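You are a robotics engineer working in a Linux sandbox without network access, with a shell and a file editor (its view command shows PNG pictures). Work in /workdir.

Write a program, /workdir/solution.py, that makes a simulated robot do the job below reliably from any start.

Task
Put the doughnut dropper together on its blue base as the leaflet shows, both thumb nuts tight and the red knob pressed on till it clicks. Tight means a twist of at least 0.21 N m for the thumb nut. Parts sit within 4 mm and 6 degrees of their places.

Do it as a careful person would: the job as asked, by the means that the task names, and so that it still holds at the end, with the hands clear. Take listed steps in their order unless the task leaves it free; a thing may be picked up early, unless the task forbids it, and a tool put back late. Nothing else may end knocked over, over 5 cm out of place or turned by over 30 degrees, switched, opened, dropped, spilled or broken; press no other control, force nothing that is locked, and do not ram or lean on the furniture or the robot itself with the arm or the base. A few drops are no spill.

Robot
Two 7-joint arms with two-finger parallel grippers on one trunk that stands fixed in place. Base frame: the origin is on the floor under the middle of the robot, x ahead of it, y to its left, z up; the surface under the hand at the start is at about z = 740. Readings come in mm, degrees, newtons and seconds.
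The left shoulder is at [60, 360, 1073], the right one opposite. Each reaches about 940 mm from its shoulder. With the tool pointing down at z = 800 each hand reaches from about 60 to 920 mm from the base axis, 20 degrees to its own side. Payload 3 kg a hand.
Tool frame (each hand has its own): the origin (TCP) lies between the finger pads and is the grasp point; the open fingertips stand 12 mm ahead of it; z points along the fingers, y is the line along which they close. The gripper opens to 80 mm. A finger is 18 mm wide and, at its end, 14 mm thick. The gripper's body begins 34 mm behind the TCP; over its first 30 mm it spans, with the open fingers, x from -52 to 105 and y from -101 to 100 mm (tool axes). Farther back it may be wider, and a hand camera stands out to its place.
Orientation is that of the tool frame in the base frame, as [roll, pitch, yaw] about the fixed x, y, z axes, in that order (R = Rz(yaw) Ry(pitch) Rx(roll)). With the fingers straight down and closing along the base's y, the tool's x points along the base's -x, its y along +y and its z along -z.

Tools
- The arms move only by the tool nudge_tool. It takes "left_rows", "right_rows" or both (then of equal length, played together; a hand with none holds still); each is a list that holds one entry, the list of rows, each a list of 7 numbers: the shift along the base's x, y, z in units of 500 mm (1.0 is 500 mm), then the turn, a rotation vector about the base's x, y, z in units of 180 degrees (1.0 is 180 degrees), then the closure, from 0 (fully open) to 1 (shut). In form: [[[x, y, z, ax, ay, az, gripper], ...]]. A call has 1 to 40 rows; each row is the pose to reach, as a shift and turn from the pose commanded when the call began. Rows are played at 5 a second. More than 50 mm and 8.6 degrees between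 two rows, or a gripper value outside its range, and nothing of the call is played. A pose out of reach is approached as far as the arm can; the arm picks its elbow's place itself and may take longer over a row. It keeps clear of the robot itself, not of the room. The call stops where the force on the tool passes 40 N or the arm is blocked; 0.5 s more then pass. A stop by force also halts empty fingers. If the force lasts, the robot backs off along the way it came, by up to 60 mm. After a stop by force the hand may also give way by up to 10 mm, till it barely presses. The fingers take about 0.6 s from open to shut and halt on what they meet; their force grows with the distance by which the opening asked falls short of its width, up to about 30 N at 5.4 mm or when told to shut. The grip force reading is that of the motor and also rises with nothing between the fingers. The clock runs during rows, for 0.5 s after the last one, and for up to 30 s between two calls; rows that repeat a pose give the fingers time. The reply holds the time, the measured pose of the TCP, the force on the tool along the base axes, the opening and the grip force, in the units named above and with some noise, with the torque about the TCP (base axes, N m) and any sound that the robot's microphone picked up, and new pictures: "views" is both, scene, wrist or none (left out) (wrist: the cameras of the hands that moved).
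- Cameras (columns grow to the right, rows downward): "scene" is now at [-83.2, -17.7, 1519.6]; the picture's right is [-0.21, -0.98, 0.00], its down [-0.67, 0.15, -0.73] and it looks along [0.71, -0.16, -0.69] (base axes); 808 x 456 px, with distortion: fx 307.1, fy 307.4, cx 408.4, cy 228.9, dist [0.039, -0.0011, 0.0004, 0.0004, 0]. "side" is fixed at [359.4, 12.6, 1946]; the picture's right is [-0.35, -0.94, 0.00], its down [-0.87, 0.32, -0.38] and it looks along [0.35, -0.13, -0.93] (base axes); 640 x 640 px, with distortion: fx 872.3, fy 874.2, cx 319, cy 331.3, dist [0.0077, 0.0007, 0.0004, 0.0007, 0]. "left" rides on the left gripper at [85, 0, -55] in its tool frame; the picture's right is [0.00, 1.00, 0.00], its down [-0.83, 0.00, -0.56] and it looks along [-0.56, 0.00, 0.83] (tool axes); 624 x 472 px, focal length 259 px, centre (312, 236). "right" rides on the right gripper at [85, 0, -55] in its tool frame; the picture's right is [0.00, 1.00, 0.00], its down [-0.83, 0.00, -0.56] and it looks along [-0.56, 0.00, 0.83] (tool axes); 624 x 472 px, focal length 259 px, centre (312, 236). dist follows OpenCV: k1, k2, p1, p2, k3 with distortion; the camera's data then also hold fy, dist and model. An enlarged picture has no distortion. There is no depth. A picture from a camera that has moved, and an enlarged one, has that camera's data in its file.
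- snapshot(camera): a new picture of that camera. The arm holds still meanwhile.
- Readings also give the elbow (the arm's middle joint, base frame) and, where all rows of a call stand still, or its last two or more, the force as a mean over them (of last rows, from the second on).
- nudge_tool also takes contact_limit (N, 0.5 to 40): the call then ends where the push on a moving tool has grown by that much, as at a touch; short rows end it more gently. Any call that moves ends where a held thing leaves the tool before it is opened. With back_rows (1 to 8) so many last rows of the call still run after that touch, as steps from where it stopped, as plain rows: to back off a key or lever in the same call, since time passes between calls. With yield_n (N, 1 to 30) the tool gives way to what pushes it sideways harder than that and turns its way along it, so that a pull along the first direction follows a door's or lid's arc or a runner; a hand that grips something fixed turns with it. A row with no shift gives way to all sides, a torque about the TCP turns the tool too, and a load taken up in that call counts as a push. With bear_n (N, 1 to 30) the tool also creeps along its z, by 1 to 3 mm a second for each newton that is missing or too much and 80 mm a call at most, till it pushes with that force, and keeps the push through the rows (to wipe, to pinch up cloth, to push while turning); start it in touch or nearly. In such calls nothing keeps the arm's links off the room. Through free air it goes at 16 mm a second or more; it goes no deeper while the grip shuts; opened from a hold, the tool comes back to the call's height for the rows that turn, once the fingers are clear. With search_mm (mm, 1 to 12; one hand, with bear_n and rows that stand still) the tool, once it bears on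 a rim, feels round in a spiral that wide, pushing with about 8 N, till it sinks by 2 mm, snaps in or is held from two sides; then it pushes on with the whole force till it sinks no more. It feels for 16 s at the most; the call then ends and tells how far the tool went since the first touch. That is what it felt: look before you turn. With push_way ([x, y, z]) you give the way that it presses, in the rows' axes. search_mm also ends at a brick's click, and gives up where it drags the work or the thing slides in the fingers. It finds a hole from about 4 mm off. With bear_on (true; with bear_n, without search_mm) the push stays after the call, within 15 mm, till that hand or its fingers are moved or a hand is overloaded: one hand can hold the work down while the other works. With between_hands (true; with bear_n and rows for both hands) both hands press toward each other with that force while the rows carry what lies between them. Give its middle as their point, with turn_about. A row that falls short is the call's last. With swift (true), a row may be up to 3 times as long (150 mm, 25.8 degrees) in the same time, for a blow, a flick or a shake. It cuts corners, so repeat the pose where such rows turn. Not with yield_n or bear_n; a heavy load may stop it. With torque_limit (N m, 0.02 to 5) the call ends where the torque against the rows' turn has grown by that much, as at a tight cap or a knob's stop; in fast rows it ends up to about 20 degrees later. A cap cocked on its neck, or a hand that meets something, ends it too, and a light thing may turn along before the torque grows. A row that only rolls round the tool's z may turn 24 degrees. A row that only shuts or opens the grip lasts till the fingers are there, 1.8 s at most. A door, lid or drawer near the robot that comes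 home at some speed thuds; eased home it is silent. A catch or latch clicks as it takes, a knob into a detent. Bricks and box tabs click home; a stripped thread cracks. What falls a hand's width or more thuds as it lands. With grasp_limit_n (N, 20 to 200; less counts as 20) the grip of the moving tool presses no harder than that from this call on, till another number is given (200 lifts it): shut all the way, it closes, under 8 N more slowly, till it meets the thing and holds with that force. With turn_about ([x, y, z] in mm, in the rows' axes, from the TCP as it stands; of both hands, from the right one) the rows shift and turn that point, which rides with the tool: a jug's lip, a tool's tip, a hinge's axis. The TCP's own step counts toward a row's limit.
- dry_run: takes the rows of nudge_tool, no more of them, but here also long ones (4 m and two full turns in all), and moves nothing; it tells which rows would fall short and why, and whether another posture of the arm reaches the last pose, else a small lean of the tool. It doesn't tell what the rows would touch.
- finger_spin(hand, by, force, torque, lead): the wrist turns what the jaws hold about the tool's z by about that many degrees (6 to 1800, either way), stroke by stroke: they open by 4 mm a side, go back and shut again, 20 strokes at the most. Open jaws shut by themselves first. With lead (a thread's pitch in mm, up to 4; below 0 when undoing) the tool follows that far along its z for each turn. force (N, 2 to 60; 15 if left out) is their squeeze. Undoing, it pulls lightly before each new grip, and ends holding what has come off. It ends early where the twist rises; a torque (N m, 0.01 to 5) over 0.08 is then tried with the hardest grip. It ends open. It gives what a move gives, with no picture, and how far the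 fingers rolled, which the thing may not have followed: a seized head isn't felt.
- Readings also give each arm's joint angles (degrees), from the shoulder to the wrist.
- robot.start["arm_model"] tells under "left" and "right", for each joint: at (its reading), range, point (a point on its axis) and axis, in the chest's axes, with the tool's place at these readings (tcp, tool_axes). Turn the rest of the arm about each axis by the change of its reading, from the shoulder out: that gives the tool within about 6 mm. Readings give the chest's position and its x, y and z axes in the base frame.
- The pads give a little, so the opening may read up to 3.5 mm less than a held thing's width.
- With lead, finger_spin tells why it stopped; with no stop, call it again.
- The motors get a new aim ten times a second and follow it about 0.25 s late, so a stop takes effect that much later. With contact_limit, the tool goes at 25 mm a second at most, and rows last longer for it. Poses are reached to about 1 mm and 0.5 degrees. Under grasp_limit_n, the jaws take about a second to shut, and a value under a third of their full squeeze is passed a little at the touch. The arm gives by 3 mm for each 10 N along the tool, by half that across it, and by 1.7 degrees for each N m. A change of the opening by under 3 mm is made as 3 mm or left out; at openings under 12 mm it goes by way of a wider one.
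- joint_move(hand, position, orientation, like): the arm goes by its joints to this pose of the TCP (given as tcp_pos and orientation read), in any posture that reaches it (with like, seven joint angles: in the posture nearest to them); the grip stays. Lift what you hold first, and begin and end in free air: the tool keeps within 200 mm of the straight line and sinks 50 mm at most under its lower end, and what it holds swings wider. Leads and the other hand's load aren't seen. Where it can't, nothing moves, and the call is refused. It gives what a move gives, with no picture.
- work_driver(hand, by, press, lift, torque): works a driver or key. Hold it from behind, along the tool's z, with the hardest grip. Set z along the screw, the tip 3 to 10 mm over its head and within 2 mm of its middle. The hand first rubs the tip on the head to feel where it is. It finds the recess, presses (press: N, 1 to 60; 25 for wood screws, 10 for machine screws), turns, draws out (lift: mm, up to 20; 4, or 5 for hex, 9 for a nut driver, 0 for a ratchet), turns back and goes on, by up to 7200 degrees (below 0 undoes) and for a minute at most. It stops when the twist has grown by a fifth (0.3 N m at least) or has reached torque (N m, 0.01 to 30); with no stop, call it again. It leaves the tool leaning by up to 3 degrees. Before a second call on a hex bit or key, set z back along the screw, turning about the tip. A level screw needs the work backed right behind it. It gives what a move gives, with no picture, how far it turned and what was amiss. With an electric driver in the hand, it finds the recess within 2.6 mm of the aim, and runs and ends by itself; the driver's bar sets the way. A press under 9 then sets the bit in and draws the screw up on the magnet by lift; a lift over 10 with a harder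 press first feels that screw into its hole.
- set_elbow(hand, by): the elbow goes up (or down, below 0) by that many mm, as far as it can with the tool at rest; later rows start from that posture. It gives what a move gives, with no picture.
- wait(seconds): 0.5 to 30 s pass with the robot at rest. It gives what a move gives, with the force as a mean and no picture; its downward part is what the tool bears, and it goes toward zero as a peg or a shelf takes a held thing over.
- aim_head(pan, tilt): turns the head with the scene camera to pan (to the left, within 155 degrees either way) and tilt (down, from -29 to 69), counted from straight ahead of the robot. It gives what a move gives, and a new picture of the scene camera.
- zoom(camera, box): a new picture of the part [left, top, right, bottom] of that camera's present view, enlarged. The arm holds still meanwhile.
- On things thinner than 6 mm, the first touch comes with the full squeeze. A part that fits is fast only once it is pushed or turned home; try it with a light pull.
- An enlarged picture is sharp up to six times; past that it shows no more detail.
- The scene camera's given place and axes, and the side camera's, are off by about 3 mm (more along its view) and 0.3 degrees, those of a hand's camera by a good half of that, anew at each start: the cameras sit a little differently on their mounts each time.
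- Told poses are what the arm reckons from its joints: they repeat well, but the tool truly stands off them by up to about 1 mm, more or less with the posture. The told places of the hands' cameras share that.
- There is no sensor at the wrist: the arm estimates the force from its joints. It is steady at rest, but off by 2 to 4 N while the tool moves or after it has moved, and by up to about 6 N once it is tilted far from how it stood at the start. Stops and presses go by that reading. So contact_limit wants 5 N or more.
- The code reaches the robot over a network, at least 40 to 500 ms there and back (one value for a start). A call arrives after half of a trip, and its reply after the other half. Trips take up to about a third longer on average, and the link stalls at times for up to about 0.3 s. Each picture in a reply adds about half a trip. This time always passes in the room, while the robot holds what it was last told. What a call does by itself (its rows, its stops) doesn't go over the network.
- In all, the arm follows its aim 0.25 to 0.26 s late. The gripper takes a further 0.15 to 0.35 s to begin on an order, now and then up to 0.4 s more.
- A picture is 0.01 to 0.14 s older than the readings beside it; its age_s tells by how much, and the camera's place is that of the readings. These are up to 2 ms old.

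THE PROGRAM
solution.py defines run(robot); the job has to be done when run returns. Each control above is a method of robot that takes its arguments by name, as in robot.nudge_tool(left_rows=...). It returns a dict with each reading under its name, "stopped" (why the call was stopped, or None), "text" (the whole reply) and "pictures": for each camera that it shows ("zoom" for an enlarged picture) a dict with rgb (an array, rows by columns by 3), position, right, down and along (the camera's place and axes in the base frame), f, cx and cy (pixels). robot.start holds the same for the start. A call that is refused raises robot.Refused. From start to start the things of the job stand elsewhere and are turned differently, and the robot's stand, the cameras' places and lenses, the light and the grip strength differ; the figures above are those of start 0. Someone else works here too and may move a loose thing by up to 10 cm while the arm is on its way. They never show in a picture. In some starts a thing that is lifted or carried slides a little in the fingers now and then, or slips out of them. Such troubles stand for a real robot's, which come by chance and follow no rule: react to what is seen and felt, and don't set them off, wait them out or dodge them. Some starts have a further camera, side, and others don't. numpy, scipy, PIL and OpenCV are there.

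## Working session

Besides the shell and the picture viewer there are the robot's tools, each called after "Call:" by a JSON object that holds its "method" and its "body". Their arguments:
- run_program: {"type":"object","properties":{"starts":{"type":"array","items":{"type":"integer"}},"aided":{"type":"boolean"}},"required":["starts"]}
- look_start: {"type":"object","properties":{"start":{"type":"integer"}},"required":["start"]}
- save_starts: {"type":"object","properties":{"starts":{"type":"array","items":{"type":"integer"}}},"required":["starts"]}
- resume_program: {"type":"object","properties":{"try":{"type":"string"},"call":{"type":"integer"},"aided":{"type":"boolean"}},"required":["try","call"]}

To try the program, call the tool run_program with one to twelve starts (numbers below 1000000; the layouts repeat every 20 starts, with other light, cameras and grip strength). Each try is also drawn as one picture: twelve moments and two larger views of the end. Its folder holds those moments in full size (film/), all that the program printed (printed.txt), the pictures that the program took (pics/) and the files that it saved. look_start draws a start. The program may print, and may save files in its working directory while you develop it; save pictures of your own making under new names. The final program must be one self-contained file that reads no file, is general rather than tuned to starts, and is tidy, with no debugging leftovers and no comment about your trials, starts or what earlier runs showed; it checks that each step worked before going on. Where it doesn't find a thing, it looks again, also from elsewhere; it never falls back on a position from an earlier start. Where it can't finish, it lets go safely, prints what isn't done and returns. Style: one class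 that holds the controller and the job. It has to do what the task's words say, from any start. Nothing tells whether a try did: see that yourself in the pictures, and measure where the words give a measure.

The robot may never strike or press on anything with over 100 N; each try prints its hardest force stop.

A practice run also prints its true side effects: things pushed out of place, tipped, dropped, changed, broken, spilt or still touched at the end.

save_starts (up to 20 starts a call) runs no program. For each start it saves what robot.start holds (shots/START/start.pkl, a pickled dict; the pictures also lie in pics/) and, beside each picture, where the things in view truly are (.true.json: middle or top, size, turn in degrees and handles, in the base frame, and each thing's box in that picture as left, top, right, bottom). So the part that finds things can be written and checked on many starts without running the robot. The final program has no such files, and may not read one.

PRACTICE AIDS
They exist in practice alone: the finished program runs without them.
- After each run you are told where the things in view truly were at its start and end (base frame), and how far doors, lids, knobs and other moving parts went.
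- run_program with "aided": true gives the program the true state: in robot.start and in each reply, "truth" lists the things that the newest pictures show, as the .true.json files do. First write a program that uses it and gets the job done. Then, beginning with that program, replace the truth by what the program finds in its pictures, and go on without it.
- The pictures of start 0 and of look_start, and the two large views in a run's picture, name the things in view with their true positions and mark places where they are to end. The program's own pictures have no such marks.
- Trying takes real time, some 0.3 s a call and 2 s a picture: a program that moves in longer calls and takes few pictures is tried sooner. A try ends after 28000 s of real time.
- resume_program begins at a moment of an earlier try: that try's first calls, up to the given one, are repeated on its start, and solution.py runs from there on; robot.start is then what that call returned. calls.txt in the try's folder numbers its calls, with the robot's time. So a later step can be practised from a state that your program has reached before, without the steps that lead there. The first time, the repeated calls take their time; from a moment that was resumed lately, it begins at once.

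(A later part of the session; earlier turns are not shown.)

```bash
cd /workdir && cat src/c_vision.py src/d_arm.py
```

```text
# --------------------------------------------------------------------------------------- vision
# A view is a picture with its camera's pose (x right, y down, z along the view) and the things
# that moved with the camera and block a part of it: the fingers and what they hold.

def camera_pose(picture):
    pose = shift(*picture["position"])
    pose[:3, :3] = np.transpose([picture["right"], picture["down"], picture["along"]])
    return pose


def make_view(picture, camera, blockers=()):
    rgb = picture["rgb"].astype(np.float32)
    tone = cv2.GaussianBlur(np.sqrt(255 * rgb), (0, 0), 0.8)
    across, down = (cv2.Sobel(tone, cv2.CV_32F, *order) / 8 for order in ((1, 0), (0, 1)))
    tensor = [(a * b).sum(2) for a, b in ((across, across), (across, down), (down, down))]
    grain = max(0.6, float(np.sqrt(np.median(tensor[0] + tensor[2]))))
    return Record(rgb=rgb, tone=tone, tensor=tensor, grain=grain, camera=camera, blockers=list(blockers), maps={},
                  f=picture["f"], centre=np.array([picture["cx"], picture["cy"]]), size=np.array(rgb.shape[1::-1]))


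def in_camera(view, points):
    return (points - view.camera[:3, 3]) @ view.camera[:3, :3]


def project(view, points):
    local = in_camera(view, points)
    return view.f * local[..., :2] / np.maximum(local[..., 2:], 1) + view.centre


def pixel_size(view, point):
    return max(in_camera(view, point)[2], 30) / view.f


def sample(image, pixels):
    return cv2.remap(image, (pixels - 0.5).astype(np.float32), None, cv2.INTER_LINEAR, borderMode=cv2.BORDER_REPLICATE)


def in_picture(view, points, margin=-4):
    pixels = project(view, points)
    return ((pixels > -margin) & (pixels < view.size + margin)).all(-1)


def hidden(points, eye, items):
    """Which of the points the things hide from the eye."""
    result = np.zeros(len(points), bool)
    ranges = length(eye - points)
    rays = (eye - points) / ranges[:, None]
    for item in pieces(items):
        offset = middle_of(item) - points
        nearest = (offset * rays).sum(1)
        chord = np.sqrt(np.maximum(item.shape.radius ** 2 - length(offset) ** 2 + nearest ** 2, 0))
        start, end = np.maximum(nearest - chord, 0.8), np.minimum(nearest + chord, ranges)
        index = np.flatnonzero((end > start) & ~result)
        if len(index):
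            steps = np.linspace(start[index], end[index], int(np.clip(item.shape.radius, 10, 90)), axis=1)
            inverse = np.linalg.inv(item.pose)
            probes = carry(inverse, points[index])[:, None] + steps[..., None] * (rays[index] @ inverse[:3, :3].T)[:, None]
            for solid in item.shape.solids:
                result[index] |= (solid.depth(probes) > 0.3).any(1)
    return result


def outline(item, view, others=(), count=400, margin=-4):
    """Points in the room on those edges of the thing that the view should show, and the edges' directions."""
    eye = view.camera[:3, 3]
    gap = 2 * pixel_size(view, middle_of(item))
    points, ways = [], []
    for piece in pieces([item]):
        for solid in piece.shape.solids:
            line, way = (np.vstack(column) for column in zip(*solid.edges(carry(np.linalg.inv(piece.pose), eye), gap)))
            keep = in_picture(view, carry(piece.pose, line), margin)
            for other in piece.shape.solids:
                if other is not solid:
                    keep &= other.depth(line) < -0.4
            points.append(carry(piece.pose, line[keep]))
            ways.append(way[keep] @ piece.pose[:3, :3].T)
    stride = 1 + sum(map(len, points)) // count
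    points, ways = np.vstack(points)[::stride], np.vstack(ways)[::stride]
    keep = ~hidden(points, eye, [item, *others])
    return points[keep], ways[keep]


def image_normals(view, points, ways):
    tangents = project(view, points + 0.1 * ways) - project(view, points)
    return tangents[:, ::-1] * [-1, 1] / (length(tangents)[:, None] + 1e-9)


def edge_maps(view, slack):
    """For eight directions, one map under the other: is there a sharp edge within slack pixels?"""
    slack = int(np.clip(round(slack), 0, 12))
    if slack not in view.maps:
        xx, xy, yy = view.tensor
        strength = [np.sqrt(np.maximum(xx * np.cos(a) ** 2 + xy * np.sin(2 * a) + yy * np.sin(a) ** 2, 0))
                    for a in np.arange(8, dtype=np.float32) * np.float32(np.pi / 8)]
        disc = cv2.getStructuringElement(cv2.MORPH_ELLIPSE, (2 * slack + 1,) * 2)
        maps = []
        for k in range(8):
            edge = np.maximum(strength[k] - 1.5 * strength[k - 4] - view.grain, 0) / (strength[k] + 3 * view.grain)
            edge = cv2.GaussianBlur(cv2.dilate(edge, disc), (0, 0), 0.3 + slack / 3)
            maps.append(edge - 0.6 * cv2.blur(edge, (8 * slack + 15,) * 2))
        view.maps[slack] = np.vstack(maps).astype(np.float32)
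    return view.maps[slack]


def colour_map(view, colour):
    """How well each pixel has the colour, from 0 to 1."""
    if colour not in view.maps:
        red, green, blue = np.moveaxis(np.log(cv2.GaussianBlur(view.rgb, (0, 0), 1.2) + 6), 2, 0)
        likeness = {"blue": (blue - red) / 0.2,
                    "red": (red - green - 0.55) / 0.25,
                    "gold": np.minimum(green - blue - 0.55, 0.75 - red + green) / 0.2,
                    "black": (np.median(red) - red - 0.6) / 0.4,
                    "wood": (red - blue - 0.4) / 0.15,
                    "pale": np.minimum(0.62 - red + blue, 0.2 + red - blue) / 0.2}[colour]
        view.maps[colour] = np.clip(likeness, 0, 1).astype(np.float32)
    return view.maps[colour]


def look_up(image, view, points, shifts, layers=0):
    """The image's values at the points after each of the shifts, and which of them lie in the picture."""
    local, steps = np.float32(in_camera(view, points).T), np.float32(shifts @ view.camera[:3, :3]).T
    x, y, z = (step[:, None] + place for step, place in zip(steps, local))
    scale = np.float32(view.f) / np.maximum(z, 1)
    (left, top), (width, height) = np.float32(view.centre - 0.5), view.size.tolist()
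    x, y = x * scale + left, y * scale + top
    inside = (x > 1) & (x < width - 2) & (y > 1) & (y < height - 2)
    return cv2.remap(image, x, y + np.float32(layers * height), cv2.INTER_LINEAR) * inside, inside.sum(1)


def colour_share(item, view, shifts):
    """How much of the thing has its own colour after each of the shifts."""
    values, counts = look_up(colour_map(view, item.shape.colour), view, carry(item.pose, item.shape.dots[:40]), shifts)
    return values.sum(1) / np.maximum(counts, 20)


def match(item, view, shifts, step, others=()):
    """How well the thing's outline lies on edges after each of the shifts, which are step apart."""
    pixel = pixel_size(view, middle_of(item))
    points, ways = outline(item, view, others, count=180, margin=abs(shifts).max() / pixel)
    if len(points) < 10:
        return np.zeros(len(shifts))
    normals = image_normals(view, points, ways)
    directions = np.round(np.arctan2(normals[:, 1], normals[:, 0]) * 8 / np.pi) % 8
    values, counts = look_up(edge_maps(view, 0.5 * step / pixel), view, points, shifts, directions)
    return values.sum(1) / np.maximum(counts, 0.6 * counts.max() + 1)


def edge_offsets(view, pixels, normals, reach):
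    """How far along its normal the edge near each pixel lies, and how clear it is, from 0 to 1."""
    steps = spread(reach + 1.5, 0.5)
    line = pixels[:, None] + normals[:, None] * steps[:, None]
    sideways = normals[:, None, ::-1] * [-1.5, 1.5]
    profile = sum(sample(view.tone, line + k * sideways) for k in (-1, 0, 1)) / 3
    slope = length(profile[:, 2:] - profile[:, :-2])
    before, here, after = slope[:, :-2], slope[:, 1:-1], slope[:, 2:]
    clarity = np.clip((here / view.grain - 1.5) / 3, 0, 1) * (here >= before) * (here >= after)
    steps = steps[2:-2]
    best = np.arange(len(pixels)), np.argmax(clarity * np.sqrt(here) * np.exp(-1.5 * (steps / reach) ** 2), 1)
    bend = np.minimum(before[best] - 2 * here[best] + after[best], -1e-6)
    return steps[best[1]] + np.clip(0.25 * (before[best] - after[best]) / bend, -0.5, 0.5), clarity[best]


def fit(item, views, others, freedom, reach=1.5, axes=np.eye(3), pivot=None):
    """Moves the thing's outline onto the edges of the views, which lie up to reach mm from it.

    freedom tells how far it may plausibly shift along the axes and turn about them at the pivot.
    Returns the pose, and the share of the outline that lies on an edge then (None if it is out of sight)."""
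    pivot = middle_of(item) if pivot is None else pivot
    change, pose, support = np.zeros(6), item.pose, None
    for share in (1, 0.6, 0.35, 0.2, 0):
        seen, hits = [], []
        for view in views:
            points, ways = outline(moved(item, pose), view, [*others, *view.blockers])
            if len(points) >= 12:
                pixels, normals = project(view, points), image_normals(view, points, ways)
                pixel = pixel_size(view, points.mean(0))
                near = max(1.0, 0.5 / pixel)
                span = max(2 * near, share * reach / pixel)
                offsets, clarity = edge_offsets(view, pixels, normals, span)
                targets = pixels + normals * offsets[:, None]
                seen.append((view, carry(np.linalg.inv(pose), points), targets, normals, clarity, span / 3))
                hits.append(clarity * (abs(offsets) < near))
        if not seen:
            return item.pose, None
        support = float(np.concatenate(hits).mean())
        for _ in range(4 if share else 0):
            matrix = np.diag(1 / np.maximum(freedom, 1e-3) ** 2)
            pull = -matrix @ change
            for view, own_points, targets, normals, clarity, scale in seen:
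                points = carry(pose, own_points)
                local = in_camera(view, points)
                misses = ((targets - project(view, points)) * normals).sum(1)
                slopes = np.c_[normals, -(normals * local[:, :2]).sum(1) / local[:, 2]] * view.f / local[:, 2:]
                slopes = slopes @ view.camera[:3, :3].T
                rows = np.c_[slopes @ axes, np.radians(np.cross(points - pivot, slopes)) @ axes]
                weights = clarity / (scale ** 2 + misses ** 2) / 10
                matrix = matrix + rows.T @ (rows * weights[:, None])
                pull = pull + rows.T @ (weights * misses)
            change = change + np.linalg.solve(matrix, pull)
            pose = shift(*axes @ change[:3]) @ turned(item.pose, axes @ change[3:], pivot)
    return pose, support


def track(item, views, others, shifts, step, turns=((0, 0, 0),), pivot=None):
    """The best of the shifts and turns of a thing whose pose is roughly known; small ones are preferred."""
    pivot = middle_of(item) if pivot is None else pivot
    best, best_score = item.pose, -1
    for vector in turns:
        trial = moved(item, turned(item.pose, vector, pivot))
        scores = np.mean([match(trial, view, shifts, step, [*others, *view.blockers]) for view in views], 0)
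        scores = scores - 0.002 * (length(shifts) + length(np.array(vector, float)))
        if scores.max() > best_score:
            best, best_score = shift(*shifts[scores.argmax()]) @ trial.pose, scores.max()
    return moved(item, best)


def resting_poses(shape, upright_only=False):
    """The ways in which a part can rest on a level surface, with its middle over the origin."""
    poses = []
    for angle in shape.tilts[:1 if upright_only else None]:
        lying = turn(y=angle) @ shift(*-shape.middle)
        lying = shift(z=-carry(lying, shape.skin)[:, 2].min()) @ lying
        if angle % 180:
            headings = np.arange(0, 180 if len(shape.symmetries) == 48 else 360, 15 if shape.radius < 50 else 7.5)
        else:
            headings = [0] if shape.is_round else np.arange(0, 180, 4)
        poses += [turn(z=heading) @ lying for heading in headings]
    return poses


def search(item, view, places, step, poses):
    """The likeliest poses of a thing that rests in one of the given ways at one of the places."""
    found = []
    tile = 0.2 * length(places.mean(0) - view.camera[:3, 3])
    tiles = np.unique(np.floor(places[:, :2] / tile), axis=0, return_inverse=True)[1].ravel()
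    for index in range(tiles.max() + 1):
        centre = places[tiles == index].mean(0)
        shifts = places[tiles == index] - centre
        for pose in poses:
            trial = moved(item, shift(*centre) @ pose)
            colours = colour_share(trial, view, shifts)
            likely = np.flatnonzero(colours > 0.15)
            if len(likely):
                scores = match(trial, view, shifts[likely], step) + 0.15 * np.minimum(colours[likely], 0.7)
                found.append((scores.max(), shift(*shifts[likely[scores.argmax()]]) @ trial.pose))
    return [pose for _, pose in sorted(found, key=lambda entry: -entry[0])]


# ------------------------------------------------------------------------------------------ arm

SWIVEL = -15   # the third joint's angle at work, which keeps the elbow in and off walls beside the robot


def arm_model(start, hand):
    """An arm's joints in the room's frame."""
    told = start["arm_model"][hand]
    chest = shift(*start["chest position"])
    chest[:3, :3] = np.transpose(start["chest axes"])
    tool = shift(*told["tcp"])
    tool[:3, :3] = Rotation.from_matrix(np.transpose(told["tool_axes"])).as_matrix()
    axes = np.array(told["axis"]) @ chest[:3, :3].T
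    return Record(at=np.array(told["at"]), limits=np.array(told["range"]), points=carry(chest, told["point"]),
                  axes=axes / length(axes)[:, None], tool=chest @ tool)


def forward(arm, joints):
    """The tool's poses, and the joints' points and axes, for rows of joint angles."""
    frames = np.tile(np.eye(4), (len(joints), 1, 1))
    points, axes = [], []
    for point, axis, angles in zip(arm.points, arm.axes, np.radians(joints - arm.at).T):
        points.append(carry(frames, point))
        axes.append(frames[:, :3, :3] @ axis)
        hinge = np.tile(np.eye(4), (len(joints), 1, 1))
        hinge[:, :3, :3] = Rotation.from_rotvec(angles[:, None] * axis).as_matrix()
        hinge[:, :3, 3] = point - hinge[:, :3, :3] @ point
        frames = frames @ hinge
    return frames @ arm.tool, np.stack(points, 1), np.stack(axes, 1)


def posture(arm, goals, swivel=SWIVEL):
    """Elbow-up postures for tool poses: the joint angles, how far each falls short, how awkward it is,
    and points along the middle of the arm."""
    low, high = arm.limits[:, 0] + 14.0, arm.limits[:, 1] - 14.0
    low[2:6], high[2], high[4] = (swivel, 42, -115, 15), swivel, 115
    reach = goals[:, :3, 3] - arm.points[0]
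    bearing = np.degrees(np.arctan2(reach[:, 1], reach[:, 0]))
    joints = np.tile([0, 30, 0, 90, 0, 60, 0.0], (len(goals), 1))
    joints[:, 0] = bearing
    joints[:, 6] = bearing - np.degrees(np.arctan2(goals[:, 1, 1], goals[:, 0, 1])) + 90
    joints[:, [0, 6]] *= np.sign(arm.axes[0, 2])
    middle = (low[6] + high[6]) / 2
    step = np.zeros_like(joints)
    for _ in range(25):
        joints = joints + np.degrees(step * np.minimum(1, 0.4 / (abs(step).max(1, keepdims=True) + 1e-9)))
        joints[:, 6] = (joints[:, 6] - middle + 180) % 360 + middle - 180
        joints[:, :6] = np.clip(joints[:, :6], low[:6], high[:6])
        tools, points, axes = forward(arm, joints)
        twist = Rotation.from_matrix(goals[:, :3, :3] @ tools[:, :3, :3].transpose(0, 2, 1)).as_rotvec()
        error = np.c_[goals[:, :3, 3] - tools[:, :3, 3], 400 * twist]
        slopes = np.concatenate([np.cross(axes, tools[:, None, :3, 3] - points), 400 * axes], 2)
        urge = (slopes @ error[..., None])[..., 0]
        slopes[:, :6][(((joints <= low) & (urge <= 0)) | ((joints >= high) & (urge >= 0)))[:, :6]] = 0
        step = np.linalg.solve(slopes @ slopes.transpose(0, 2, 1) + 200 * np.eye(7), slopes @ error[..., None])[..., 0]
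    spare = np.minimum(joints - low, high - joints)[:, 3:]
    strain = (np.maximum(1 - spare / 25, 0) ** 2).sum(1) + abs(joints[:, 6] - middle / 2) / 600
    strain[spare[:, 3] < 0] = np.inf
    wrist, elbow = points[:, 4], points[:, 3]
    line = [carry(goals, (0, 0, -back)) for back in (140, 180, 220)] + list(np.linspace(wrist, elbow, 8))
    return Record(joints=joints, short=length(error), strain=strain, line=np.stack(line, 1))


def within_reach(arm, goals):
    """The poses, each drawn toward the shoulder as far as it needs to be reached."""
    goals = goals.copy()
    for _ in range(4):
        short = posture(arm, goals).short
        if short.max() < 1:
            break
        inward = (arm.points[0] - goals[:, :3, 3]) * [1, 1, 0]
        goals[:, :3, 3] += inward * (np.where(short < 1, 0, 1.2 * short + 1) / length(inward))[:, None]
    return goals


# ------------------------------------------------------------------------------------ clearance

MAP_CORNER, MAP_SIZE = np.array([200, -800]), np.array([1000, 1600])


def height_map(items, board, table):
    """The highest point over each square millimetre."""
    top = np.full(MAP_SIZE, table, np.float32)
    if board is not None:
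        corners = carry(board.pose, board.shape.dots)[:, :2] - MAP_CORNER
        cv2.fillConvexPoly(top, cv2.convexHull(corners[:, ::-1].astype(np.int32)), float(board.pose[2, 3]))
    for item in pieces(items):
        points = carry(item.pose, item.shape.skin)
        np.maximum.at(top, map_cells(points), points[:, 2].astype(np.float32))
    return {0: top}


def map_cells(points):
    cells = np.clip(points[..., :2] - MAP_CORNER, 0, MAP_SIZE - 1).astype(int)
    return cells[..., 0], cells[..., 1]


def lift_needed(terrain, points, margin):
    """How far each set of points must rise to be above everything within margin mm of it sideways."""
    if margin not in terrain:
        form = cv2.MORPH_ELLIPSE if margin < 15 else cv2.MORPH_RECT
        terrain[margin] = cv2.dilate(terrain[0], cv2.getStructuringElement(form, (2 * margin + 1,) * 2))
    return (terrain[margin][map_cells(points)] - points[..., 2]).max(-1)
```

```bash
cd /workdir && sed -n 1,360p src/e_job.py
```

```text
# ------------------------------------------------------------------------------------------ job

ATTEMPTS = 6
READY = 590, 90, 0    # high poses of a hand
PARKED = 380, 0, 90
SEEN = 0.5            # share of a thing's outline that must lie on edges for it to count as seen
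BACK = shift(z=-25)   # the last stretch to a grip goes along the fingers
HOVER = 35            # height over its entry at which a part is lined up with its seat
TWIST = 0.3           # N m asked of the wrist for a tight nut


def without(items, item):
    return [other for other in items if other is not item]


def box_around(points, margin):
    return lattice(*zip(points.min(0) - margin, points.max(0) + margin))


class Assembler:
    """Controls the robot and does the job. Whatever goes wrong in a step raises RuntimeError."""

    def __init__(self, robot):
        self.robot = robot
        self.readings = dict(robot.start)
        self.cameras = dict(robot.start["pictures"])
        self.arms = {hand: arm_model(robot.start, hand) for hand in HANDS}
        self.mounts = {hand: CAMERA_MOUNT for hand in HANDS}
        self.closure = {hand: 0.0 for hand in HANDS}
        self.head_error = np.zeros(3)
        self.table = TABLE_HEIGHT
        self.board = thing(BOARD, None)
        self.base = thing(BASE, None)
        self.loose = [thing(step.shape, None) for step in LEAFLET]
        self.holders = []
        self.held = None
        self.clicked = False

    # ---- the robot

    def call(self, control, **arguments):
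        try:
            reply = getattr(self.robot, control)(**arguments)
        except self.robot.Refused as refusal:
            raise RuntimeError(f"{control} was refused: {refusal}") from refusal
        self.readings.update(reply)
        self.clicked |= "snap" in reply["text"] or "click" in reply["text"]
        return reply

    def tool(self, hand):
        pose = shift(*self.readings[hand + "_tcp_pos"])
        pose[:3, :3] = Rotation.from_euler("xyz", self.readings[hand + "_orientation"], degrees=True).as_matrix()
        return pose

    def opening(self, hand):
        return self.readings[hand + "_opening"]

    def holding(self, hand):
        return self.held is not None and self.held.hand == hand

    def move(self, hand, poses, pace=30, settle=2, **options):
        """Moves the tool through the poses, pace mm to a row. Tells whether a touch ended the move."""
        path = [self.tool(hand)]
        for goal in poses:
            start = path[-1]
            way, vector = goal[:3, 3] - start[:3, 3], turn_between(start, goal)
            count = int(max(length(way) / pace, length(vector) / 8)) + 1
            path += [shift(*way * k / count) @ turned(start, vector * k / count, start[:3, 3]) for k in range(1, count + 1)]
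        path += path[-1:] * settle
        size = 20 if length(np.array([turn_between(path[0], pose) for pose in path])).max() > 80 else 40
        for first in range(0, len(path) - 1, size):
            origin = path[first]
            rows = [np.r_[(pose - origin)[:3, 3] / 500, turn_between(origin, pose) / 180, self.closure[hand]].tolist()
                    for pose in path[first + 1:first + 1 + size]]
            stopped = self.call("nudge_tool", **{hand + "_rows": [rows]}, **options)["stopped"]
            if self.holding(hand) and (self.opening(hand) < 1 or "left the tool" in str(stopped)):
                self.held.part.pose, self.held = None, None
                raise RuntimeError("it slipped out of the fingers")
            if stopped and options:
                return True
            if stopped:
                raise RuntimeError(f"the arm was {stopped}")
        if not options and length((self.tool(hand) - path[-1])[:3, 3]) > 8:
            raise RuntimeError("the arm fell short")
        return False

    def set_fingers(self, hand, opening):
        self.closure[hand] = 1 - min(opening, 80) / 80
        self.move(hand, [])

    def go_exactly(self, hand, goal):
        for _ in range(3):
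            self.move(hand, [goal], pace=12)
            if length((self.tool(hand) - goal)[:2, 3]) < 0.35:
                break

    def feel(self, hand, goal, near, limit=7):
        """Goes gently toward the goal, and tells whether it came that near. An earlier touch is tried again."""
        for attempt in range(4):
            before = self.tool(hand)
            touched = self.move(hand, [goal], pace=5, settle=0, contact_limit=limit)
            if not touched or length((self.tool(hand) - goal)[:3, 3]) < near:
                return True
            if attempt and length((self.tool(hand) - before)[:3, 3]) < 1:
                break
        return False

    def picture(self, camera, points):
        """A view from a camera, enlarged to the part that shows the points."""
        told = self.cameras[camera]
        size = np.array(told["rgb"].shape[1::-1])
        pose = camera_pose(told) if camera == "scene" else self.tool(camera) @ self.mounts[camera]
        whole = Record(camera=pose, f=told["f"], centre=np.array([told["cx"], told["cy"]]))
        pixels = np.clip(project(whole, points), 0, size)
        half = size / 2 * np.clip((np.ptp(pixels, axis=0) / size).max(), 1 / 6, 1)
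        middle = np.clip((pixels.min(0) + pixels.max(0)) / 2, half, size - half)
        box = np.round(np.r_[middle - half, middle + half]).astype(int).tolist()
        zoom = self.call("zoom", camera=camera, box=box)["pictures"]["zoom"]
        if camera == "scene":
            return make_view(zoom, shift(*-self.head_error) @ camera_pose(zoom))
        enlarged = np.eye(4)
        enlarged[:3, :3] = camera_pose(zoom)[:3, :3] @ CAMERA_MOUNT[:3, :3].T
        enlarged[:3, 3] = self.tool(camera)[:3, 3]
        blockers = [thing(fingers(self.opening(camera)), self.tool(camera))]
        if self.holding(camera):
            blockers.append(thing(self.held.part.shape, self.tool(camera) @ self.held.pose))
        return make_view(zoom, enlarged @ self.mounts[camera], blockers)

    def picture_of(self, camera, item, margin):
        points = np.vstack([carry(piece.pose, piece.shape.dots) for piece in pieces([item])])
        return self.picture(camera, (points[::4, None] + margin * np.r_[np.eye(3), -np.eye(3)]).reshape(-1, 3))

    def calibrate(self, hand):
        """Finds how the camera sits on the hand, from where it sees the finger pads."""
        self.set_fingers(hand, 80)
        pads = thing(pad_edges(self.opening(hand)), self.tool(hand))
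        dots = pads.shape.dots
        views = [self.picture(hand, carry(pads.pose, box_around(dots[dots[:, 1] * side > 0], 8))) for side in (-1, 1)]
        for view in views:
            view.blockers = []
        axes, eye = pads.pose[:3, :3], views[0].camera[:3, 3]
        guess = track(pads, views, [], lattice(*[spread(5.6, 0.7)] * 3) @ axes.T, 0.7)
        pose, support = fit(guess, views, [], [1.5] * 3 + [0.12] * 3, reach=1, axes=axes, pivot=eye)
        if not support or support < SEEN:
            raise RuntimeError(f"the {hand} camera doesn't show its finger pads clearly")
        self.mounts[hand] = np.linalg.inv(pose) @ pads.pose @ self.mounts[hand]

    # ---- getting about

    def scene(self, but=None):
        """The things whose places are known."""
        items = [self.base, *self.loose, *self.holders]
        return [item for item in without(items, but) if item.pose is not None and not (self.held and item is self.held.part)]

    def terrain(self, but=None):
        return height_map(self.scene(but), self.board if self.board.pose is not None else None, self.table)

    def zone(self):
        """The hands keep to the space over the board and before the shoulders; walls may stand beyond."""
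        points = np.vstack([arm.points[0] + [[-400, -130, 0], [800, 130, 0]] for arm in self.arms.values()])
        if self.board.pose is not None:
            points[:, 0] = np.minimum(points[:, 0], 0)
            points = np.vstack([points, box_around(carry(self.board.pose, BOARD.skin), 38)])
        return points[:, :2].min(0), points[:, :2].max(0)

    def overreach(self, points, margin=0):
        """The level shifts that bring each set of points into the zone."""
        low, high = self.zone()
        return (np.maximum(low + margin - points[..., :2].min(-2), 0)
                + np.minimum(high - margin - points[..., :2].max(-2), 0))

    def bulk(self, hand):
        """Points on all that moves with the tool."""
        widest = max(self.opening(hand), 80 * (1 - self.closure[hand]))
        load = [carry(self.held.pose, self.held.part.shape.dots)] if self.holding(hand) else []
        return np.vstack([BODY.skin, fingers(widest).skin, *load])

    def headroom(self, hand, poses, terrain):
        """How far the tool must rise from each pose to be well clear of everything."""
        return np.maximum(lift_needed(terrain, carry(poses, self.bulk(hand)), 12) + 15, 0)

    def allowed(self, hand, poses):
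        """The poses, drawn into the zone and into reach."""
        poses = poses.copy()
        poses[:, :2, 3] += self.overreach(carry(poses, self.bulk(hand)))
        return within_reach(self.arms[hand], poses)

    def travel(self, hand, goal):
        """Takes the tool to the goal: straight up, over whatever is in the way, and straight down."""
        arm, terrain = self.arms[hand], self.terrain()
        ends = np.array([self.tool(hand), goal])
        joints = posture(arm, ends).joints
        count = int(max(length((ends[1] - ends[0])[:3, 3]) / 28, abs(joints[1] - joints[0]).max() / 7)) + 2
        path = forward(arm, np.linspace(*joints, count))[0]
        path[[0, -1]] = ends
        path[:, :3, 3] = np.linspace(*ends[:, :3, 3], count)
        for _ in range(3):
            heights = path[:, 2, 3] + self.headroom(hand, path, terrain)
            heights[1:-1] = np.max([heights[:-2], heights[1:-1], heights[2:]], 0)
            path[:, 2, 3] = np.minimum(np.maximum.accumulate(heights), np.maximum.accumulate(heights[::-1])[::-1])
            path = self.allowed(hand, path)
        corners = [pose for pose in (path[0],) if pose[2, 3] > ends[0, 2, 3] + 5] * 2
        self.move(hand, [*corners, *path[1:], *[path[-1], goal] * bool(length((path[-1] - goal)[:3, 3]) > 0.1)])

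    def high_pose(self, hand, ahead, inward, yaw):
        """A pose high over the table, ahead and inward of the shoulder, with the camera turned outward by yaw."""
        x, y, _ = self.arms[hand].points[0]
        return shift(x + ahead, y - inward * np.sign(y), self.table + 400) @ turn(z=-yaw * np.sign(y)) @ DOWN

    def swing(self, hand, goal, swivel):
        """Goes by the joints to a high pose, since rows would leave the elbow's place to chance."""
        if not self.is_parked(hand):
            self.travel(hand, self.high_pose(hand, *READY))
        stopped = self.call("joint_move", hand=hand, position=goal[:3, 3].tolist(),
                            orientation=Rotation.from_matrix(goal[:3, :3]).as_euler("xyz", degrees=True).tolist(),
                            like=posture(self.arms[hand], goal[None], swivel).joints[0].tolist())["stopped"]
        if stopped:
            raise RuntimeError(f"the arm was {stopped}")

    def is_parked(self, hand):
        return length((self.tool(hand) - self.high_pose(hand, *PARKED))[:3, 3]) < 30

    def park(self, hand):
        """Takes a hand out of the way and out of the head's view of the board."""
        if not self.is_parked(hand):
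            self.swing(hand, self.high_pose(hand, *PARKED), 0)

    def use(self, hand):
        """Makes room for a hand to work, and turns its elbow in."""
        self.park(*without(HANDS, hand))
        if self.readings[hand + "_joint angles"][2] > SWIVEL / 3:
            self.swing(hand, self.high_pose(hand, *READY), SWIVEL)

    def stand_over(self, hand, grip, distance=65):
        """Brings the hand to where its camera has a good view of what it would grip at that tool pose."""
        pose = grip @ shift(z=-distance)
        pose[2, 3] += self.headroom(hand, pose, self.terrain())
        self.travel(hand, self.allowed(hand, pose[None])[0])

    def stand_to_see(self, item, hands, distance, unlike=None):
        """Brings one of the hands to a clear view of a thing, and tells which. With unlike, the view
        differs from that one."""
        target, terrain = middle_of(item), self.terrain()
        points = carry(item.pose, item.shape.dots[:60])
        turns = [turn(z=yaw) @ turn(y=lean) @ DOWN for yaw in range(0, 360, 30) for lean in (20, 0, -20)]
        poses = np.array([shift(*target) @ pose @ CAMERA_MOUNT @ shift(z=-distance) @ np.linalg.inv(CAMERA_MOUNT)
                          for pose in [pose @ shift(*-CAMERA_MOUNT[:3, 3]) for pose in turns]])
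        best = Record(cost=np.inf)
        for hand in hands:
            lifts = self.headroom(hand, poses, terrain)
            trials = poses + lifts[:, None, None] * (shift(z=1) - np.eye(4))
            arm = posture(self.arms[hand], trials)
            eyes = carry(trials, CAMERA_MOUNT[:3, 3])
            costs = arm.strain + lifts / 100 + tilt(trials @ DOWN) / 100 + 0.3 * (hand != hands[0])
            costs += length(self.overreach(carry(trials, BODY.skin))) + length(self.overreach(arm.line, 60))
            if unlike is not None:
                costs += 3 * np.maximum(1 - length(eyes - unlike.camera[:3, 3]) / (0.8 * distance), 0)
            for index in np.flatnonzero((arm.short < 1) & (costs < 5)):
                cost = costs[index] + 4 * hidden(points, eyes[index], self.scene(item)).mean()
                if cost < best.cost:
                    best = Record(cost=cost, hand=hand, pose=trials[index])
        if best.cost == np.inf:
            raise RuntimeError(f"no hand can get a view of the {item.shape.name}")
        self.use(best.hand)
        self.travel(best.hand, best.pose)
        return best.hand

    # ---- finding things

    def floor(self, places):
        """The places, each at the height of the table, the board or the base's plate under it."""
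        places = np.c_[places[:, :2], np.full(len(places), float(self.table))]
        for item, half, top in ((self.board, (160, 360), 0), (self.base, (55, 105), PLATE_TOP)):
            if item.pose is not None:
                inside = (abs(carry(np.linalg.inv(item.pose), places)[:, :2]) < half).all(1)
                places[inside, 2] = item.pose[2, 3] + top
        return places

    def area(self, step, margin=120):
        """Places within reach on the board and around it."""
        low, high = box_around(carry(self.board.pose, BOARD.skin), margin)[[0, -1]]
        places = lattice(np.arange(low[0], high[0], step), np.arange(low[1], high[1], step))
        return places[np.any([length(places - arm.points[0, :2]) < 900 for arm in self.arms.values()], 0)]

    def best_fit(self, item, views, candidates, sway=0.0, reach=3):
        """Fits a thing from each candidate pose and takes the best; tells whether that one is truly seen."""
        best, others = Record(support=SEEN, pose=None), self.scene(item)
        for candidate in candidates:
            spin = 0 if item.shape.is_round and tilt(candidate) % 180 < 1 else 4
            pose, support = fit(moved(item, candidate), views, others, [5, 5, 1 + sway / 2, sway, sway, spin], reach)
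            if support and support > best.support:
                best = Record(support=support, pose=pose)
        if best.pose is not None:
            item.pose = best.pose
        return best.pose is not None

    def seek(self, part, view, places, step, upright_only=False):
        """Searches a view for a part that rests at one of the places."""
        places = self.floor(places)
        places = places[in_picture(view, places)]
        for other in self.scene(part):
            if other.shape is part.shape:
                places = places[length(places[:, :2] - middle_of(other)[:2]) > 14]
        poses = resting_poses(part.shape, upright_only)
        if part.shape.holder and part.shape.holder.skin[:, 2].min() < 0:
            raised = [shift(z=-part.shape.holder.skin[:, 2].min()) @ pose for pose in poses]
            poses = raised if upright_only else raised + poses
        return len(places) > 0 and self.best_fit(part, [view], search(part, view, places, step, poses)[:5])

    def still_there(self, item, view, span):
        """Follows a thing that has moved by up to span mm; tells whether it is seen."""
        step = max(1.0, 1.5 * pixel_size(view, middle_of(item)))
        turns = [(0, 0, angle) for angle in ([0] if item.shape.is_round else spread(6, 2))]
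        guess = track(item, [view], self.scene(item), lattice(spread(span, step), spread(span, step), [0]), step, turns)
        return self.best_fit(item, [view], [guess.pose], reach=1.5 * step)

    def find_base(self):
        """Finds the base and the board from the head, which turns to other sides if it must."""
        places = lattice(np.arange(350, 1050, 5.0), np.arange(-650, 650, 5.0), [self.table + BOARD_THICKNESS])
        pan, slope = self.readings["head pan, tilt"]
        for aim in (None, (0, 45), (pan - 35, slope), (pan + 35, slope)):
            if aim:
                self.cameras["scene"] = self.call("aim_head", pan=aim[0], tilt=aim[1])["pictures"]["scene"]
            view = self.picture("scene", box_around(places, 0))
            if self.best_fit(self.base, [view], search(self.base, view, places, 5, resting_poses(BASE))[:4], reach=5):
                break
        else:
            raise RuntimeError("the blue base is nowhere to be seen")
        if self.board.pose is None:
            places = self.base.pose[:3, 3] + lattice(spread(200, 7), spread(250, 7), [0])
            candidates = search(self.board, view, places, 7, [turn(z=angle) for angle in spread(45, 1.5)])
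            if not self.best_fit(self.board, [view], candidates[:3], reach=8):
                raise RuntimeError("the board can't be made out")

    def measure_base(self):
        """Measures the base, height and all, from two sides, and sets the head's view right by it."""
        guess, hands, view, poses = self.base, HANDS, None, []
        for _ in range(2):
            hands = [self.stand_to_see(guess, hands, 230, view)]
            view = self.picture_of(hands[0], guess, 25)
            shifts = lattice(spread(26, 2), spread(20, 2), spread(12, 2))
            guess = track(guess, [view], self.scene(self.base), shifts, 2, [(0, 0, angle) for angle in spread(3, 1.5)])
            guess = track(guess, [view], self.scene(self.base), lattice(*[spread(3, 1)] * 3), 1)
            guess.pose, support = fit(guess, [view], self.scene(self.base), [5, 5, 5, 0, 0, 3], reach=2)
            if not support or support < SEEN:
                raise RuntimeError("the hand doesn't see the base where the head did")
            poses.append(guess.pose)
        guess.pose[:3, 3] = np.mean(poses, 0)[:3, 3]
        error = (self.base.pose - guess.pose)[:3, 3]
        for item in self.scene() + [self.board]:
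            item.pose = shift(*-error) @ item.pose
        self.base.pose = guess.pose
        self.head_error += error
        self.table = self.base.pose[2, 3] - BOARD_THICKNESS
        self.board.pose[2, 3] = self.base.pose[2, 3]

    def survey(self):
        """Looks over the board from the head: follows what has moved and searches for what is missing."""
```

```bash
cd /workdir && sed -n 361,712p src/e_job.py
```

```text
        for hand in HANDS:
            self.park(hand)
        if self.base.pose is None:
            self.find_base()
        view = self.picture("scene", box_around(carry(self.board.pose, BOARD.skin), 50))
        if not self.still_there(self.base, view, 12):
            self.find_base()
        for part in self.loose:
            if part.pose is not None and not self.still_there(part, view, 8):
                part.pose = None
        for upright_only in (True, False):
            for part in sorted(self.loose, key=lambda part: -part.shape.radius):
                if part.pose is None:
                    step = float(np.clip(part.shape.radius / 12, 3, 5))
                    self.seek(part, view, self.area(step), step, upright_only)

    def note_holders(self):
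        """The parts come on pegs, rests and in cups, which stay in the way afterwards."""
        self.holders = [thing(part.shape.holder, part.pose) for part in self.loose
                        if part.shape.holder and part.pose is not None and tilt(part.pose) < 1]

    def follow_base(self, hand):
        """Measures the base and what is built on it again, from where the hand is."""
        if not self.still_there(self.base, self.picture_of(hand, self.base, 15), 10):
            raise RuntimeError("the base isn't where it was")

    def follow_held(self):
        """Looks how the part now sits between the fingers."""
        hand, part = self.held.hand, self.held.part
        tool = self.tool(hand)
        part.pose = tool @ self.held.pose
        view, axes, pivot = self.picture_of(hand, part, 10), tool[:3, :3], tool[:3, 3]
        del view.blockers[1:]
        shifts = lattice(spread(10, 1), spread(2, 1), spread(10, 1)) @ axes.T
        guess = track(part, [view], self.scene(), shifts, 1, [angle * axes[:, 1] for angle in spread(16, 2)], pivot)
        pose, support = fit(guess, [view], self.scene(), [3, 0.7, 3, 2, 4, 2], 2.5, axes, pivot)
        if not support or support < 0.8 * SEEN:
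            raise RuntimeError("it doesn't sit in the fingers as it was taken")
        self.held.pose = np.linalg.inv(tool) @ pose

    # ---- choosing grips

    def ways(self, shape, pose, terrain, grips, rise=45, lifts=(0,)):
        """For each hand and grip, the least awkward way of holding a part at a pose, with room to rise from there.

        The part may be turned by its symmetries, and held higher by one of the lifts. Returns the costs, and the
        part's poses, with a row for each hand."""
        costs = np.full((len(HANDS), len(grips)), np.inf)
        poses = np.zeros((len(HANDS), len(grips), 4, 4))
        level = pose[:3, :3].T @ UP
        if shape.is_round and abs(level[2]) < 0.999:
            pose = pose @ turn(z=np.degrees(np.arctan2(level[1], level[0])))
        parts = pose @ shape.symmetries
        tools = parts @ np.array([grip.pose for grip in grips])[:, None]
        which, spin = np.nonzero(tilt(tools @ DOWN) < 66)
        tools = tools[which, spin]
        tips = np.array([fingers(grip.opening).skin for grip in grips])[which]
        body, back_body = carry(tools, BODY.skin), carry(tools @ BACK, BODY.skin)
        tips, back_tips = carry(tools, tips), carry(tools @ BACK, tips)
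        own = height_map([thing(shape, pose)], None, 0)
        free = (lift_needed(own, body, 3) < -2) & (lift_needed(own, back_tips, 2) < 0)
        free &= length(self.overreach(np.concatenate([body, back_body], 1))) == 0
        tight, roomy = (np.max([lift_needed(terrain, body, wide) + wide, lift_needed(terrain, back_body, wide) + wide,
                                lift_needed(terrain, tips, narrow) + 0.5, lift_needed(terrain, back_tips, narrow)], 0)
                        for wide, narrow in ((4, 2), (12, 6)))
        for lift in lifts:
            index = np.flatnonzero(free & (tight < lift))
            for row, hand in enumerate(HANDS if len(index) else ()):
                low = posture(self.arms[hand], shift(z=lift) @ tools[index])
                high = posture(self.arms[hand], shift(z=max(lift, rise)) @ tools[index])
                cost = (np.maximum(low.strain, high.strain) + (tilt(tools[index] @ DOWN) / 30) ** 2
                        + 0.7 * (roomy[index] > lift) + 1.5 * bool(lift) + lift / 30)
                cost[(np.maximum(low.short, high.short) > 1) | (lift_needed(terrain, low.line, 55) > -55)
                     | (length(self.overreach(low.line, 55)) > 0)] = np.inf
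                for k in np.argsort(cost):
                    if cost[k] < costs[row, which[index[k]]]:
                        costs[row, which[index[k]]] = cost[k]
                        poses[row, which[index[k]]] = shift(z=lift) @ parts[spin[index[k]]]
        return costs, poses

    def seat_pose(self, step):
        pose = self.base.pose @ shift(0, step.y, step.height)
        if step.host:
            host = self.rider(step.host)
            pose[:2, 3] = carry(self.base.pose @ host.pose, UP * host.shape.skin[:, 2].max())[:2]
        return pose

    def rider(self, shape):
        return next(rider for rider in self.base.riders if rider.shape is shape)

    def free_spots(self, part, count):
        """Roomy places on the board, or on the table just before it, that are near to both arms."""
        bare = height_map([], self.board, self.table)[0]
        taken = cv2.dilate((self.terrain(part)[0] > bare).astype(np.uint8), np.ones((5, 5), np.uint8))
        room = cv2.distanceTransform(1 - taken, cv2.DIST_L2, 3)
        width = length(part.shape.skin[:, :2]).max()
        local = np.vstack([lattice(spread(150 - width, 15), spread(330 - width, 15), [0]),
                           lattice([-200 - width], spread(300, 15), [0])])
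        places = carry(self.board.pose, local)
        far = np.max([length((places - arm.points[0])[:, :2]) for arm in self.arms.values()], 0)
        merit = np.minimum(room[map_cells(places)], width + 110) - 0.4 * np.maximum(far - 700, 0) - 25 * (local[:, 0] < -160)
        merit[room[map_cells(places)] < width + 20] = -np.inf
        spots = []
        while len(spots) < count and merit.max() > -np.inf:
            spots.append(places[merit.argmax()])
            merit[length(places - spots[-1]) < 90] = -np.inf
        return self.floor(np.array(spots).reshape(-1, 3))

    def plan(self, part, step):
        """Chooses the hand and the grip that bring a part to its seat, or else to a better place to take it from.

        A part that is held keeps its hand and grip. Without a step it is only to be put down."""
        shape, terrain = part.shape, self.terrain(part)
        extra = np.array([grip.cost for grip in shape.grips])

        def into_seat(grips):
            return self.ways(shape, self.seat_pose(step), terrain, grips, step.entry - step.height + HOVER,
                             (0, step.slack / 2, step.slack))

        def choice(costs, goals, final, more=0):
            index = np.unravel_index((takes + costs).argmin(), costs.shape)
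            return Record(cost=(takes + costs)[index] + more, hand=HANDS[index[0]], grip=grips[index[1]],
                          start=starts[index], end=goals[index], final=final)

        if self.held:
            grips = [Record(pose=np.linalg.inv(self.held.pose), opening=self.held.opening)]
            takes = np.array([[0 if self.holding(hand) else np.inf] for hand in HANDS])
            starts = np.tile(part.pose, (len(HANDS), 1, 1, 1))
        else:
            grips = shape.grips
            takes, starts = self.ways(shape, part.pose, terrain, grips)
            takes = takes + extra
        best = choice(*into_seat(grips), True) if step else Record(cost=np.inf)
        if best.cost > 8 and takes.min() < np.inf:
            puts = into_seat(shape.grips)[0] + extra if step else extra
            for spot in self.free_spots(part, 4):
                for rest in resting_poses(shape, True)[::15]:
                    onward = (self.ways(shape, shift(*spot) @ rest, terrain, shape.grips)[0] + puts).min()
                    option = choice(*self.ways(shape, shift(*spot) @ rest, terrain, grips), False, 2 + min(onward, 30))
                    best = min(best, option, key=lambda entry: entry.cost)
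        if best.cost == np.inf:
            raise RuntimeError("no hand can get at it or bring it on from where it is")
        return best

    # ---- handling

    def take(self, part, step):
        """Looks at a part from close by and picks it up."""
        plan = self.plan(part, step)
        for _ in range(3):
            hand = plan.hand
            self.use(hand)
            self.closure[hand] = 0.0
            self.stand_over(hand, plan.start @ plan.grip.pose)
            if not self.still_there(part, self.picture_of(hand, part, 22), 16):
                part.pose = None
                raise RuntimeError("it isn't where it was")
            plan = self.plan(part, step)
            if plan.hand == hand:
                break
        hand, grip = plan.hand, plan.grip
        self.reach_for(hand, plan.start @ grip.pose, grip.opening)
        self.set_fingers(hand, 0)
        if not -4.5 < self.opening(hand) - grip.width < 2.5 or self.opening(hand) < 1:
            self.let_go(hand, grip.opening)
            raise RuntimeError("the fingers didn't close on it as they should")
        inside = np.linalg.inv(self.tool(hand)) @ plan.start
        inside[1, 3] = np.linalg.inv(grip.pose)[1, 3]
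        self.held = Record(hand=hand, part=part, pose=inside, opening=grip.opening)
        self.move(hand, [shift(z=45) @ self.tool(hand)], pace=15, settle=0)
        self.follow_held()

    def reach_for(self, hand, goal, opening):
        """Brings the open fingers gently around what they are to grip."""
        self.closure[hand] = 1 - opening / 80
        near = goal @ BACK
        self.travel(hand, shift(z=self.headroom(hand, near, self.terrain())) @ near)
        if not (self.feel(hand, near, 2) and self.feel(hand, goal, 2.5)):
            self.move(hand, [self.tool(hand) @ BACK], pace=12)
            raise RuntimeError("something is in the hand's way")

    def let_go(self, hand, opening):
        self.held = None
        self.set_fingers(hand, opening)
        self.move(hand, [self.tool(hand) @ BACK], pace=12, settle=0)

    def tool_for(self, pose):
        """The tool's pose that puts the held part at a pose."""
        return pose @ np.linalg.inv(self.held.pose)

    def set_down(self, pose):
        """Stands the held part on a free spot."""
        hand, part = self.held.hand, self.held.part
        self.travel(hand, self.tool_for(shift(z=25) @ pose))
        self.follow_held()
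        self.move(hand, [self.tool_for(shift(z=10) @ pose)], pace=12)
        if not self.move(hand, [self.tool_for(shift(z=-8) @ pose)], pace=3, settle=0, contact_limit=6):
            raise RuntimeError("there is nothing to stand it on")
        part.pose = pose
        self.let_go(hand, self.held.opening)

    def line_up(self, step):
        """Measures the held part and its seat from close by."""
        hand = self.held.hand
        if step.shape is BRIDGE:
            over = self.tool(hand)
            self.move(hand, [over @ shift(y=45)], pace=15)
            self.follow_base(hand)
            self.move(hand, [over], pace=15)
        else:
            self.follow_base(hand)
        mouth = carry(self.seat_pose(step), UP * (step.entry - step.height))
        if step.y or step.host is PLUNGER:
            view = self.picture(hand, box_around(mouth[None], 14))
            self.base.pose = fit(self.base, [view], self.scene(self.base), [0.7, 0.7, 0.2, 0, 0, 0], reach=1, pivot=mouth)[0]
        self.follow_held()

    def insert(self, step, end):
        """Lowers the held part into its seat; end is its planned pose at the moment of letting go."""
        hand, part = self.held.hand, self.held.part
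        lift = (carry(end, part.shape.middle) - carry(self.seat_pose(step), part.shape.middle))[2]
        spin = np.linalg.inv(shift(z=lift) @ self.seat_pose(step)) @ end

        def tool_at(height):
            return self.tool_for(shift(z=height - step.height) @ self.seat_pose(step) @ spin)

        self.travel(hand, tool_at(step.entry + HOVER))
        for attempt in range(4):
            self.line_up(step)
            self.go_exactly(hand, tool_at(step.entry + 4))
            self.clicked = False
            if self.feel(hand, tool_at(step.height + lift - (0 if lift > 0.5 else 3)), 8 if step.shape is KNOB else 5.5):
                break
            self.move(hand, [shift(z=(tool_at(step.entry + HOVER) - self.tool(hand))[2, 3]) @ self.tool(hand)], pace=15)
        else:
            raise RuntimeError("it doesn't go into its place")
        part.pose = self.seat_pose(step) @ spin
        self.let_go(hand, min(self.held.opening, self.opening(hand) + 14))

    def check(self, hand, part, pose):
        """Looks from a little farther back whether a part that was let go sits at the pose, and notes where it is."""
        self.closure[hand] = 0.0
        self.stand_over(hand, self.tool(hand), 45)
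        view, others = self.picture_of(hand, part, 12), self.scene(part)
        guess = track(moved(part, pose), [view], others, lattice(spread(2, 1), spread(2, 1), np.arange(-2, 12.0)), 1)
        part.pose, support = fit(guess, [view], others, [1, 1, 1, 1, 1, 2])
        if not support or support < 0.8 * SEEN:
            part.pose = None
            raise RuntimeError("it isn't to be seen in its place")
        if length(middle_of(part) - carry(pose, part.shape.middle)) > 3 or length(turn_between(part.pose, pose)) > 4:
            raise RuntimeError("it doesn't sit right")

    # ---- the job

    def mount(self, step):
        """Brings a part to its place and from then on counts it as a part of the base."""
        parts = [part for part in self.loose if part.shape is step.shape and part.pose is not None]
        if not parts:
            raise RuntimeError("it is nowhere to be seen")
        part = min(parts, key=lambda part: length(middle_of(part) - self.seat_pose(step)[:3, 3]))
        for _ in range(4):
            self.take(part, step)
            plan = self.plan(part, step)
            if plan.final:
                self.insert(step, plan.end)
                self.check(plan.hand, part, part.pose)
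                self.loose = without(self.loose, part)
                self.base.riders.append(thing(part.shape, np.linalg.inv(self.base.pose) @ part.pose))
                return
            self.set_down(plan.end)
        raise RuntimeError("it can't be brought to its place")

    def tighten(self, step):
        """Runs the nut on this step's post down its thread and tightens it."""
        rider = self.base.riders.pop()
        nut = thing(NUT, self.base.pose @ shift(0, step.y, middle_of(rider)[2] - NUT.middle[2]))
        grip = min(NUT.grips, key=lambda grip: grip.cost)
        costs, poses = self.ways(NUT, nut.pose, self.terrain(), [grip])
        self.base.riders.append(rider)
        if costs.min() == np.inf:
            raise RuntimeError("no hand can turn it there")
        hand = HANDS[costs.argmin()]
        self.use(hand)
        self.reach_for(hand, poses[costs.argmin(), 0] @ grip.pose, grip.opening)
        for _ in range(6):
            if self.call("finger_spin", hand=hand, by=1800, lead=THREAD_PITCH, torque=TWIST)["stopped"]:
                break
        self.let_go(hand, 50)
        self.base.riders.pop()
        self.closure[hand] = 0.0
        self.stand_over(hand, self.tool(hand), 45)
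        self.follow_base(hand)
        nut.pose = self.base.pose @ shift(0, step.y, NUT_SEATED)
        self.check(hand, nut, nut.pose)
        self.base.riders.append(thing(NUT, shift(0, step.y, NUT_SEATED)))

    def press(self):
        """Presses on the knob with the shut fingertips, harder each time, till it clicks."""
        top = Record(pose=shift(z=KNOB.skin[:, 2].max() + 16) @ DOWN, opening=0)
        costs, poses = self.ways(KNOB, self.base.pose @ self.rider(KNOB).pose, self.terrain(), [top])
        if costs.min() == np.inf:
            raise RuntimeError("no hand can press it there")
        hand, goal = HANDS[costs.argmin()], poses[costs.argmin(), 0] @ top.pose
        self.use(hand)
        self.reach_for(hand, goal, 0)
        for limit in (16, 22, 28, 34):
            if not self.clicked:
                self.move(hand, [shift(z=-35) @ goal], pace=2, settle=0, contact_limit=limit)
                self.move(hand, [goal], pace=5, settle=0)
        self.let_go(hand, 0)
        if not self.clicked:
            raise RuntimeError("it didn't click")

    def prepare(self):
        for hand in HANDS:
            self.calibrate(hand)
        self.survey()
        self.measure_base()
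        self.note_holders()

    def recover(self):
        """Puts down what is held and looks at everything anew."""
        if self.held:
            self.move(self.held.hand, [shift(z=20) @ self.tool(self.held.hand)], pace=12)
            self.set_down(self.plan(self.held.part, None).end)
        self.survey()

    def persist(self, name, action, *arguments):
        """Does a task, and after each trouble recovers and begins it again."""
        for attempt in range(ATTEMPTS):
            try:
                if attempt:
                    self.recover()
                return action(*arguments)
            except RuntimeError as trouble:
                print(f"{name}: {trouble}")
        raise RuntimeError(name)

    def run(self):
        self.prepare()
        for step in LEAFLET[len(self.base.riders):]:
            self.persist(step.shape.name, self.mount, step)
            if step.shape is NUT:
                self.tighten(step)
        if not self.clicked:
            self.persist("knob", self.press)
        for hand in HANDS:
            self.park(hand)


def run(robot):
    Assembler(robot).run()
```

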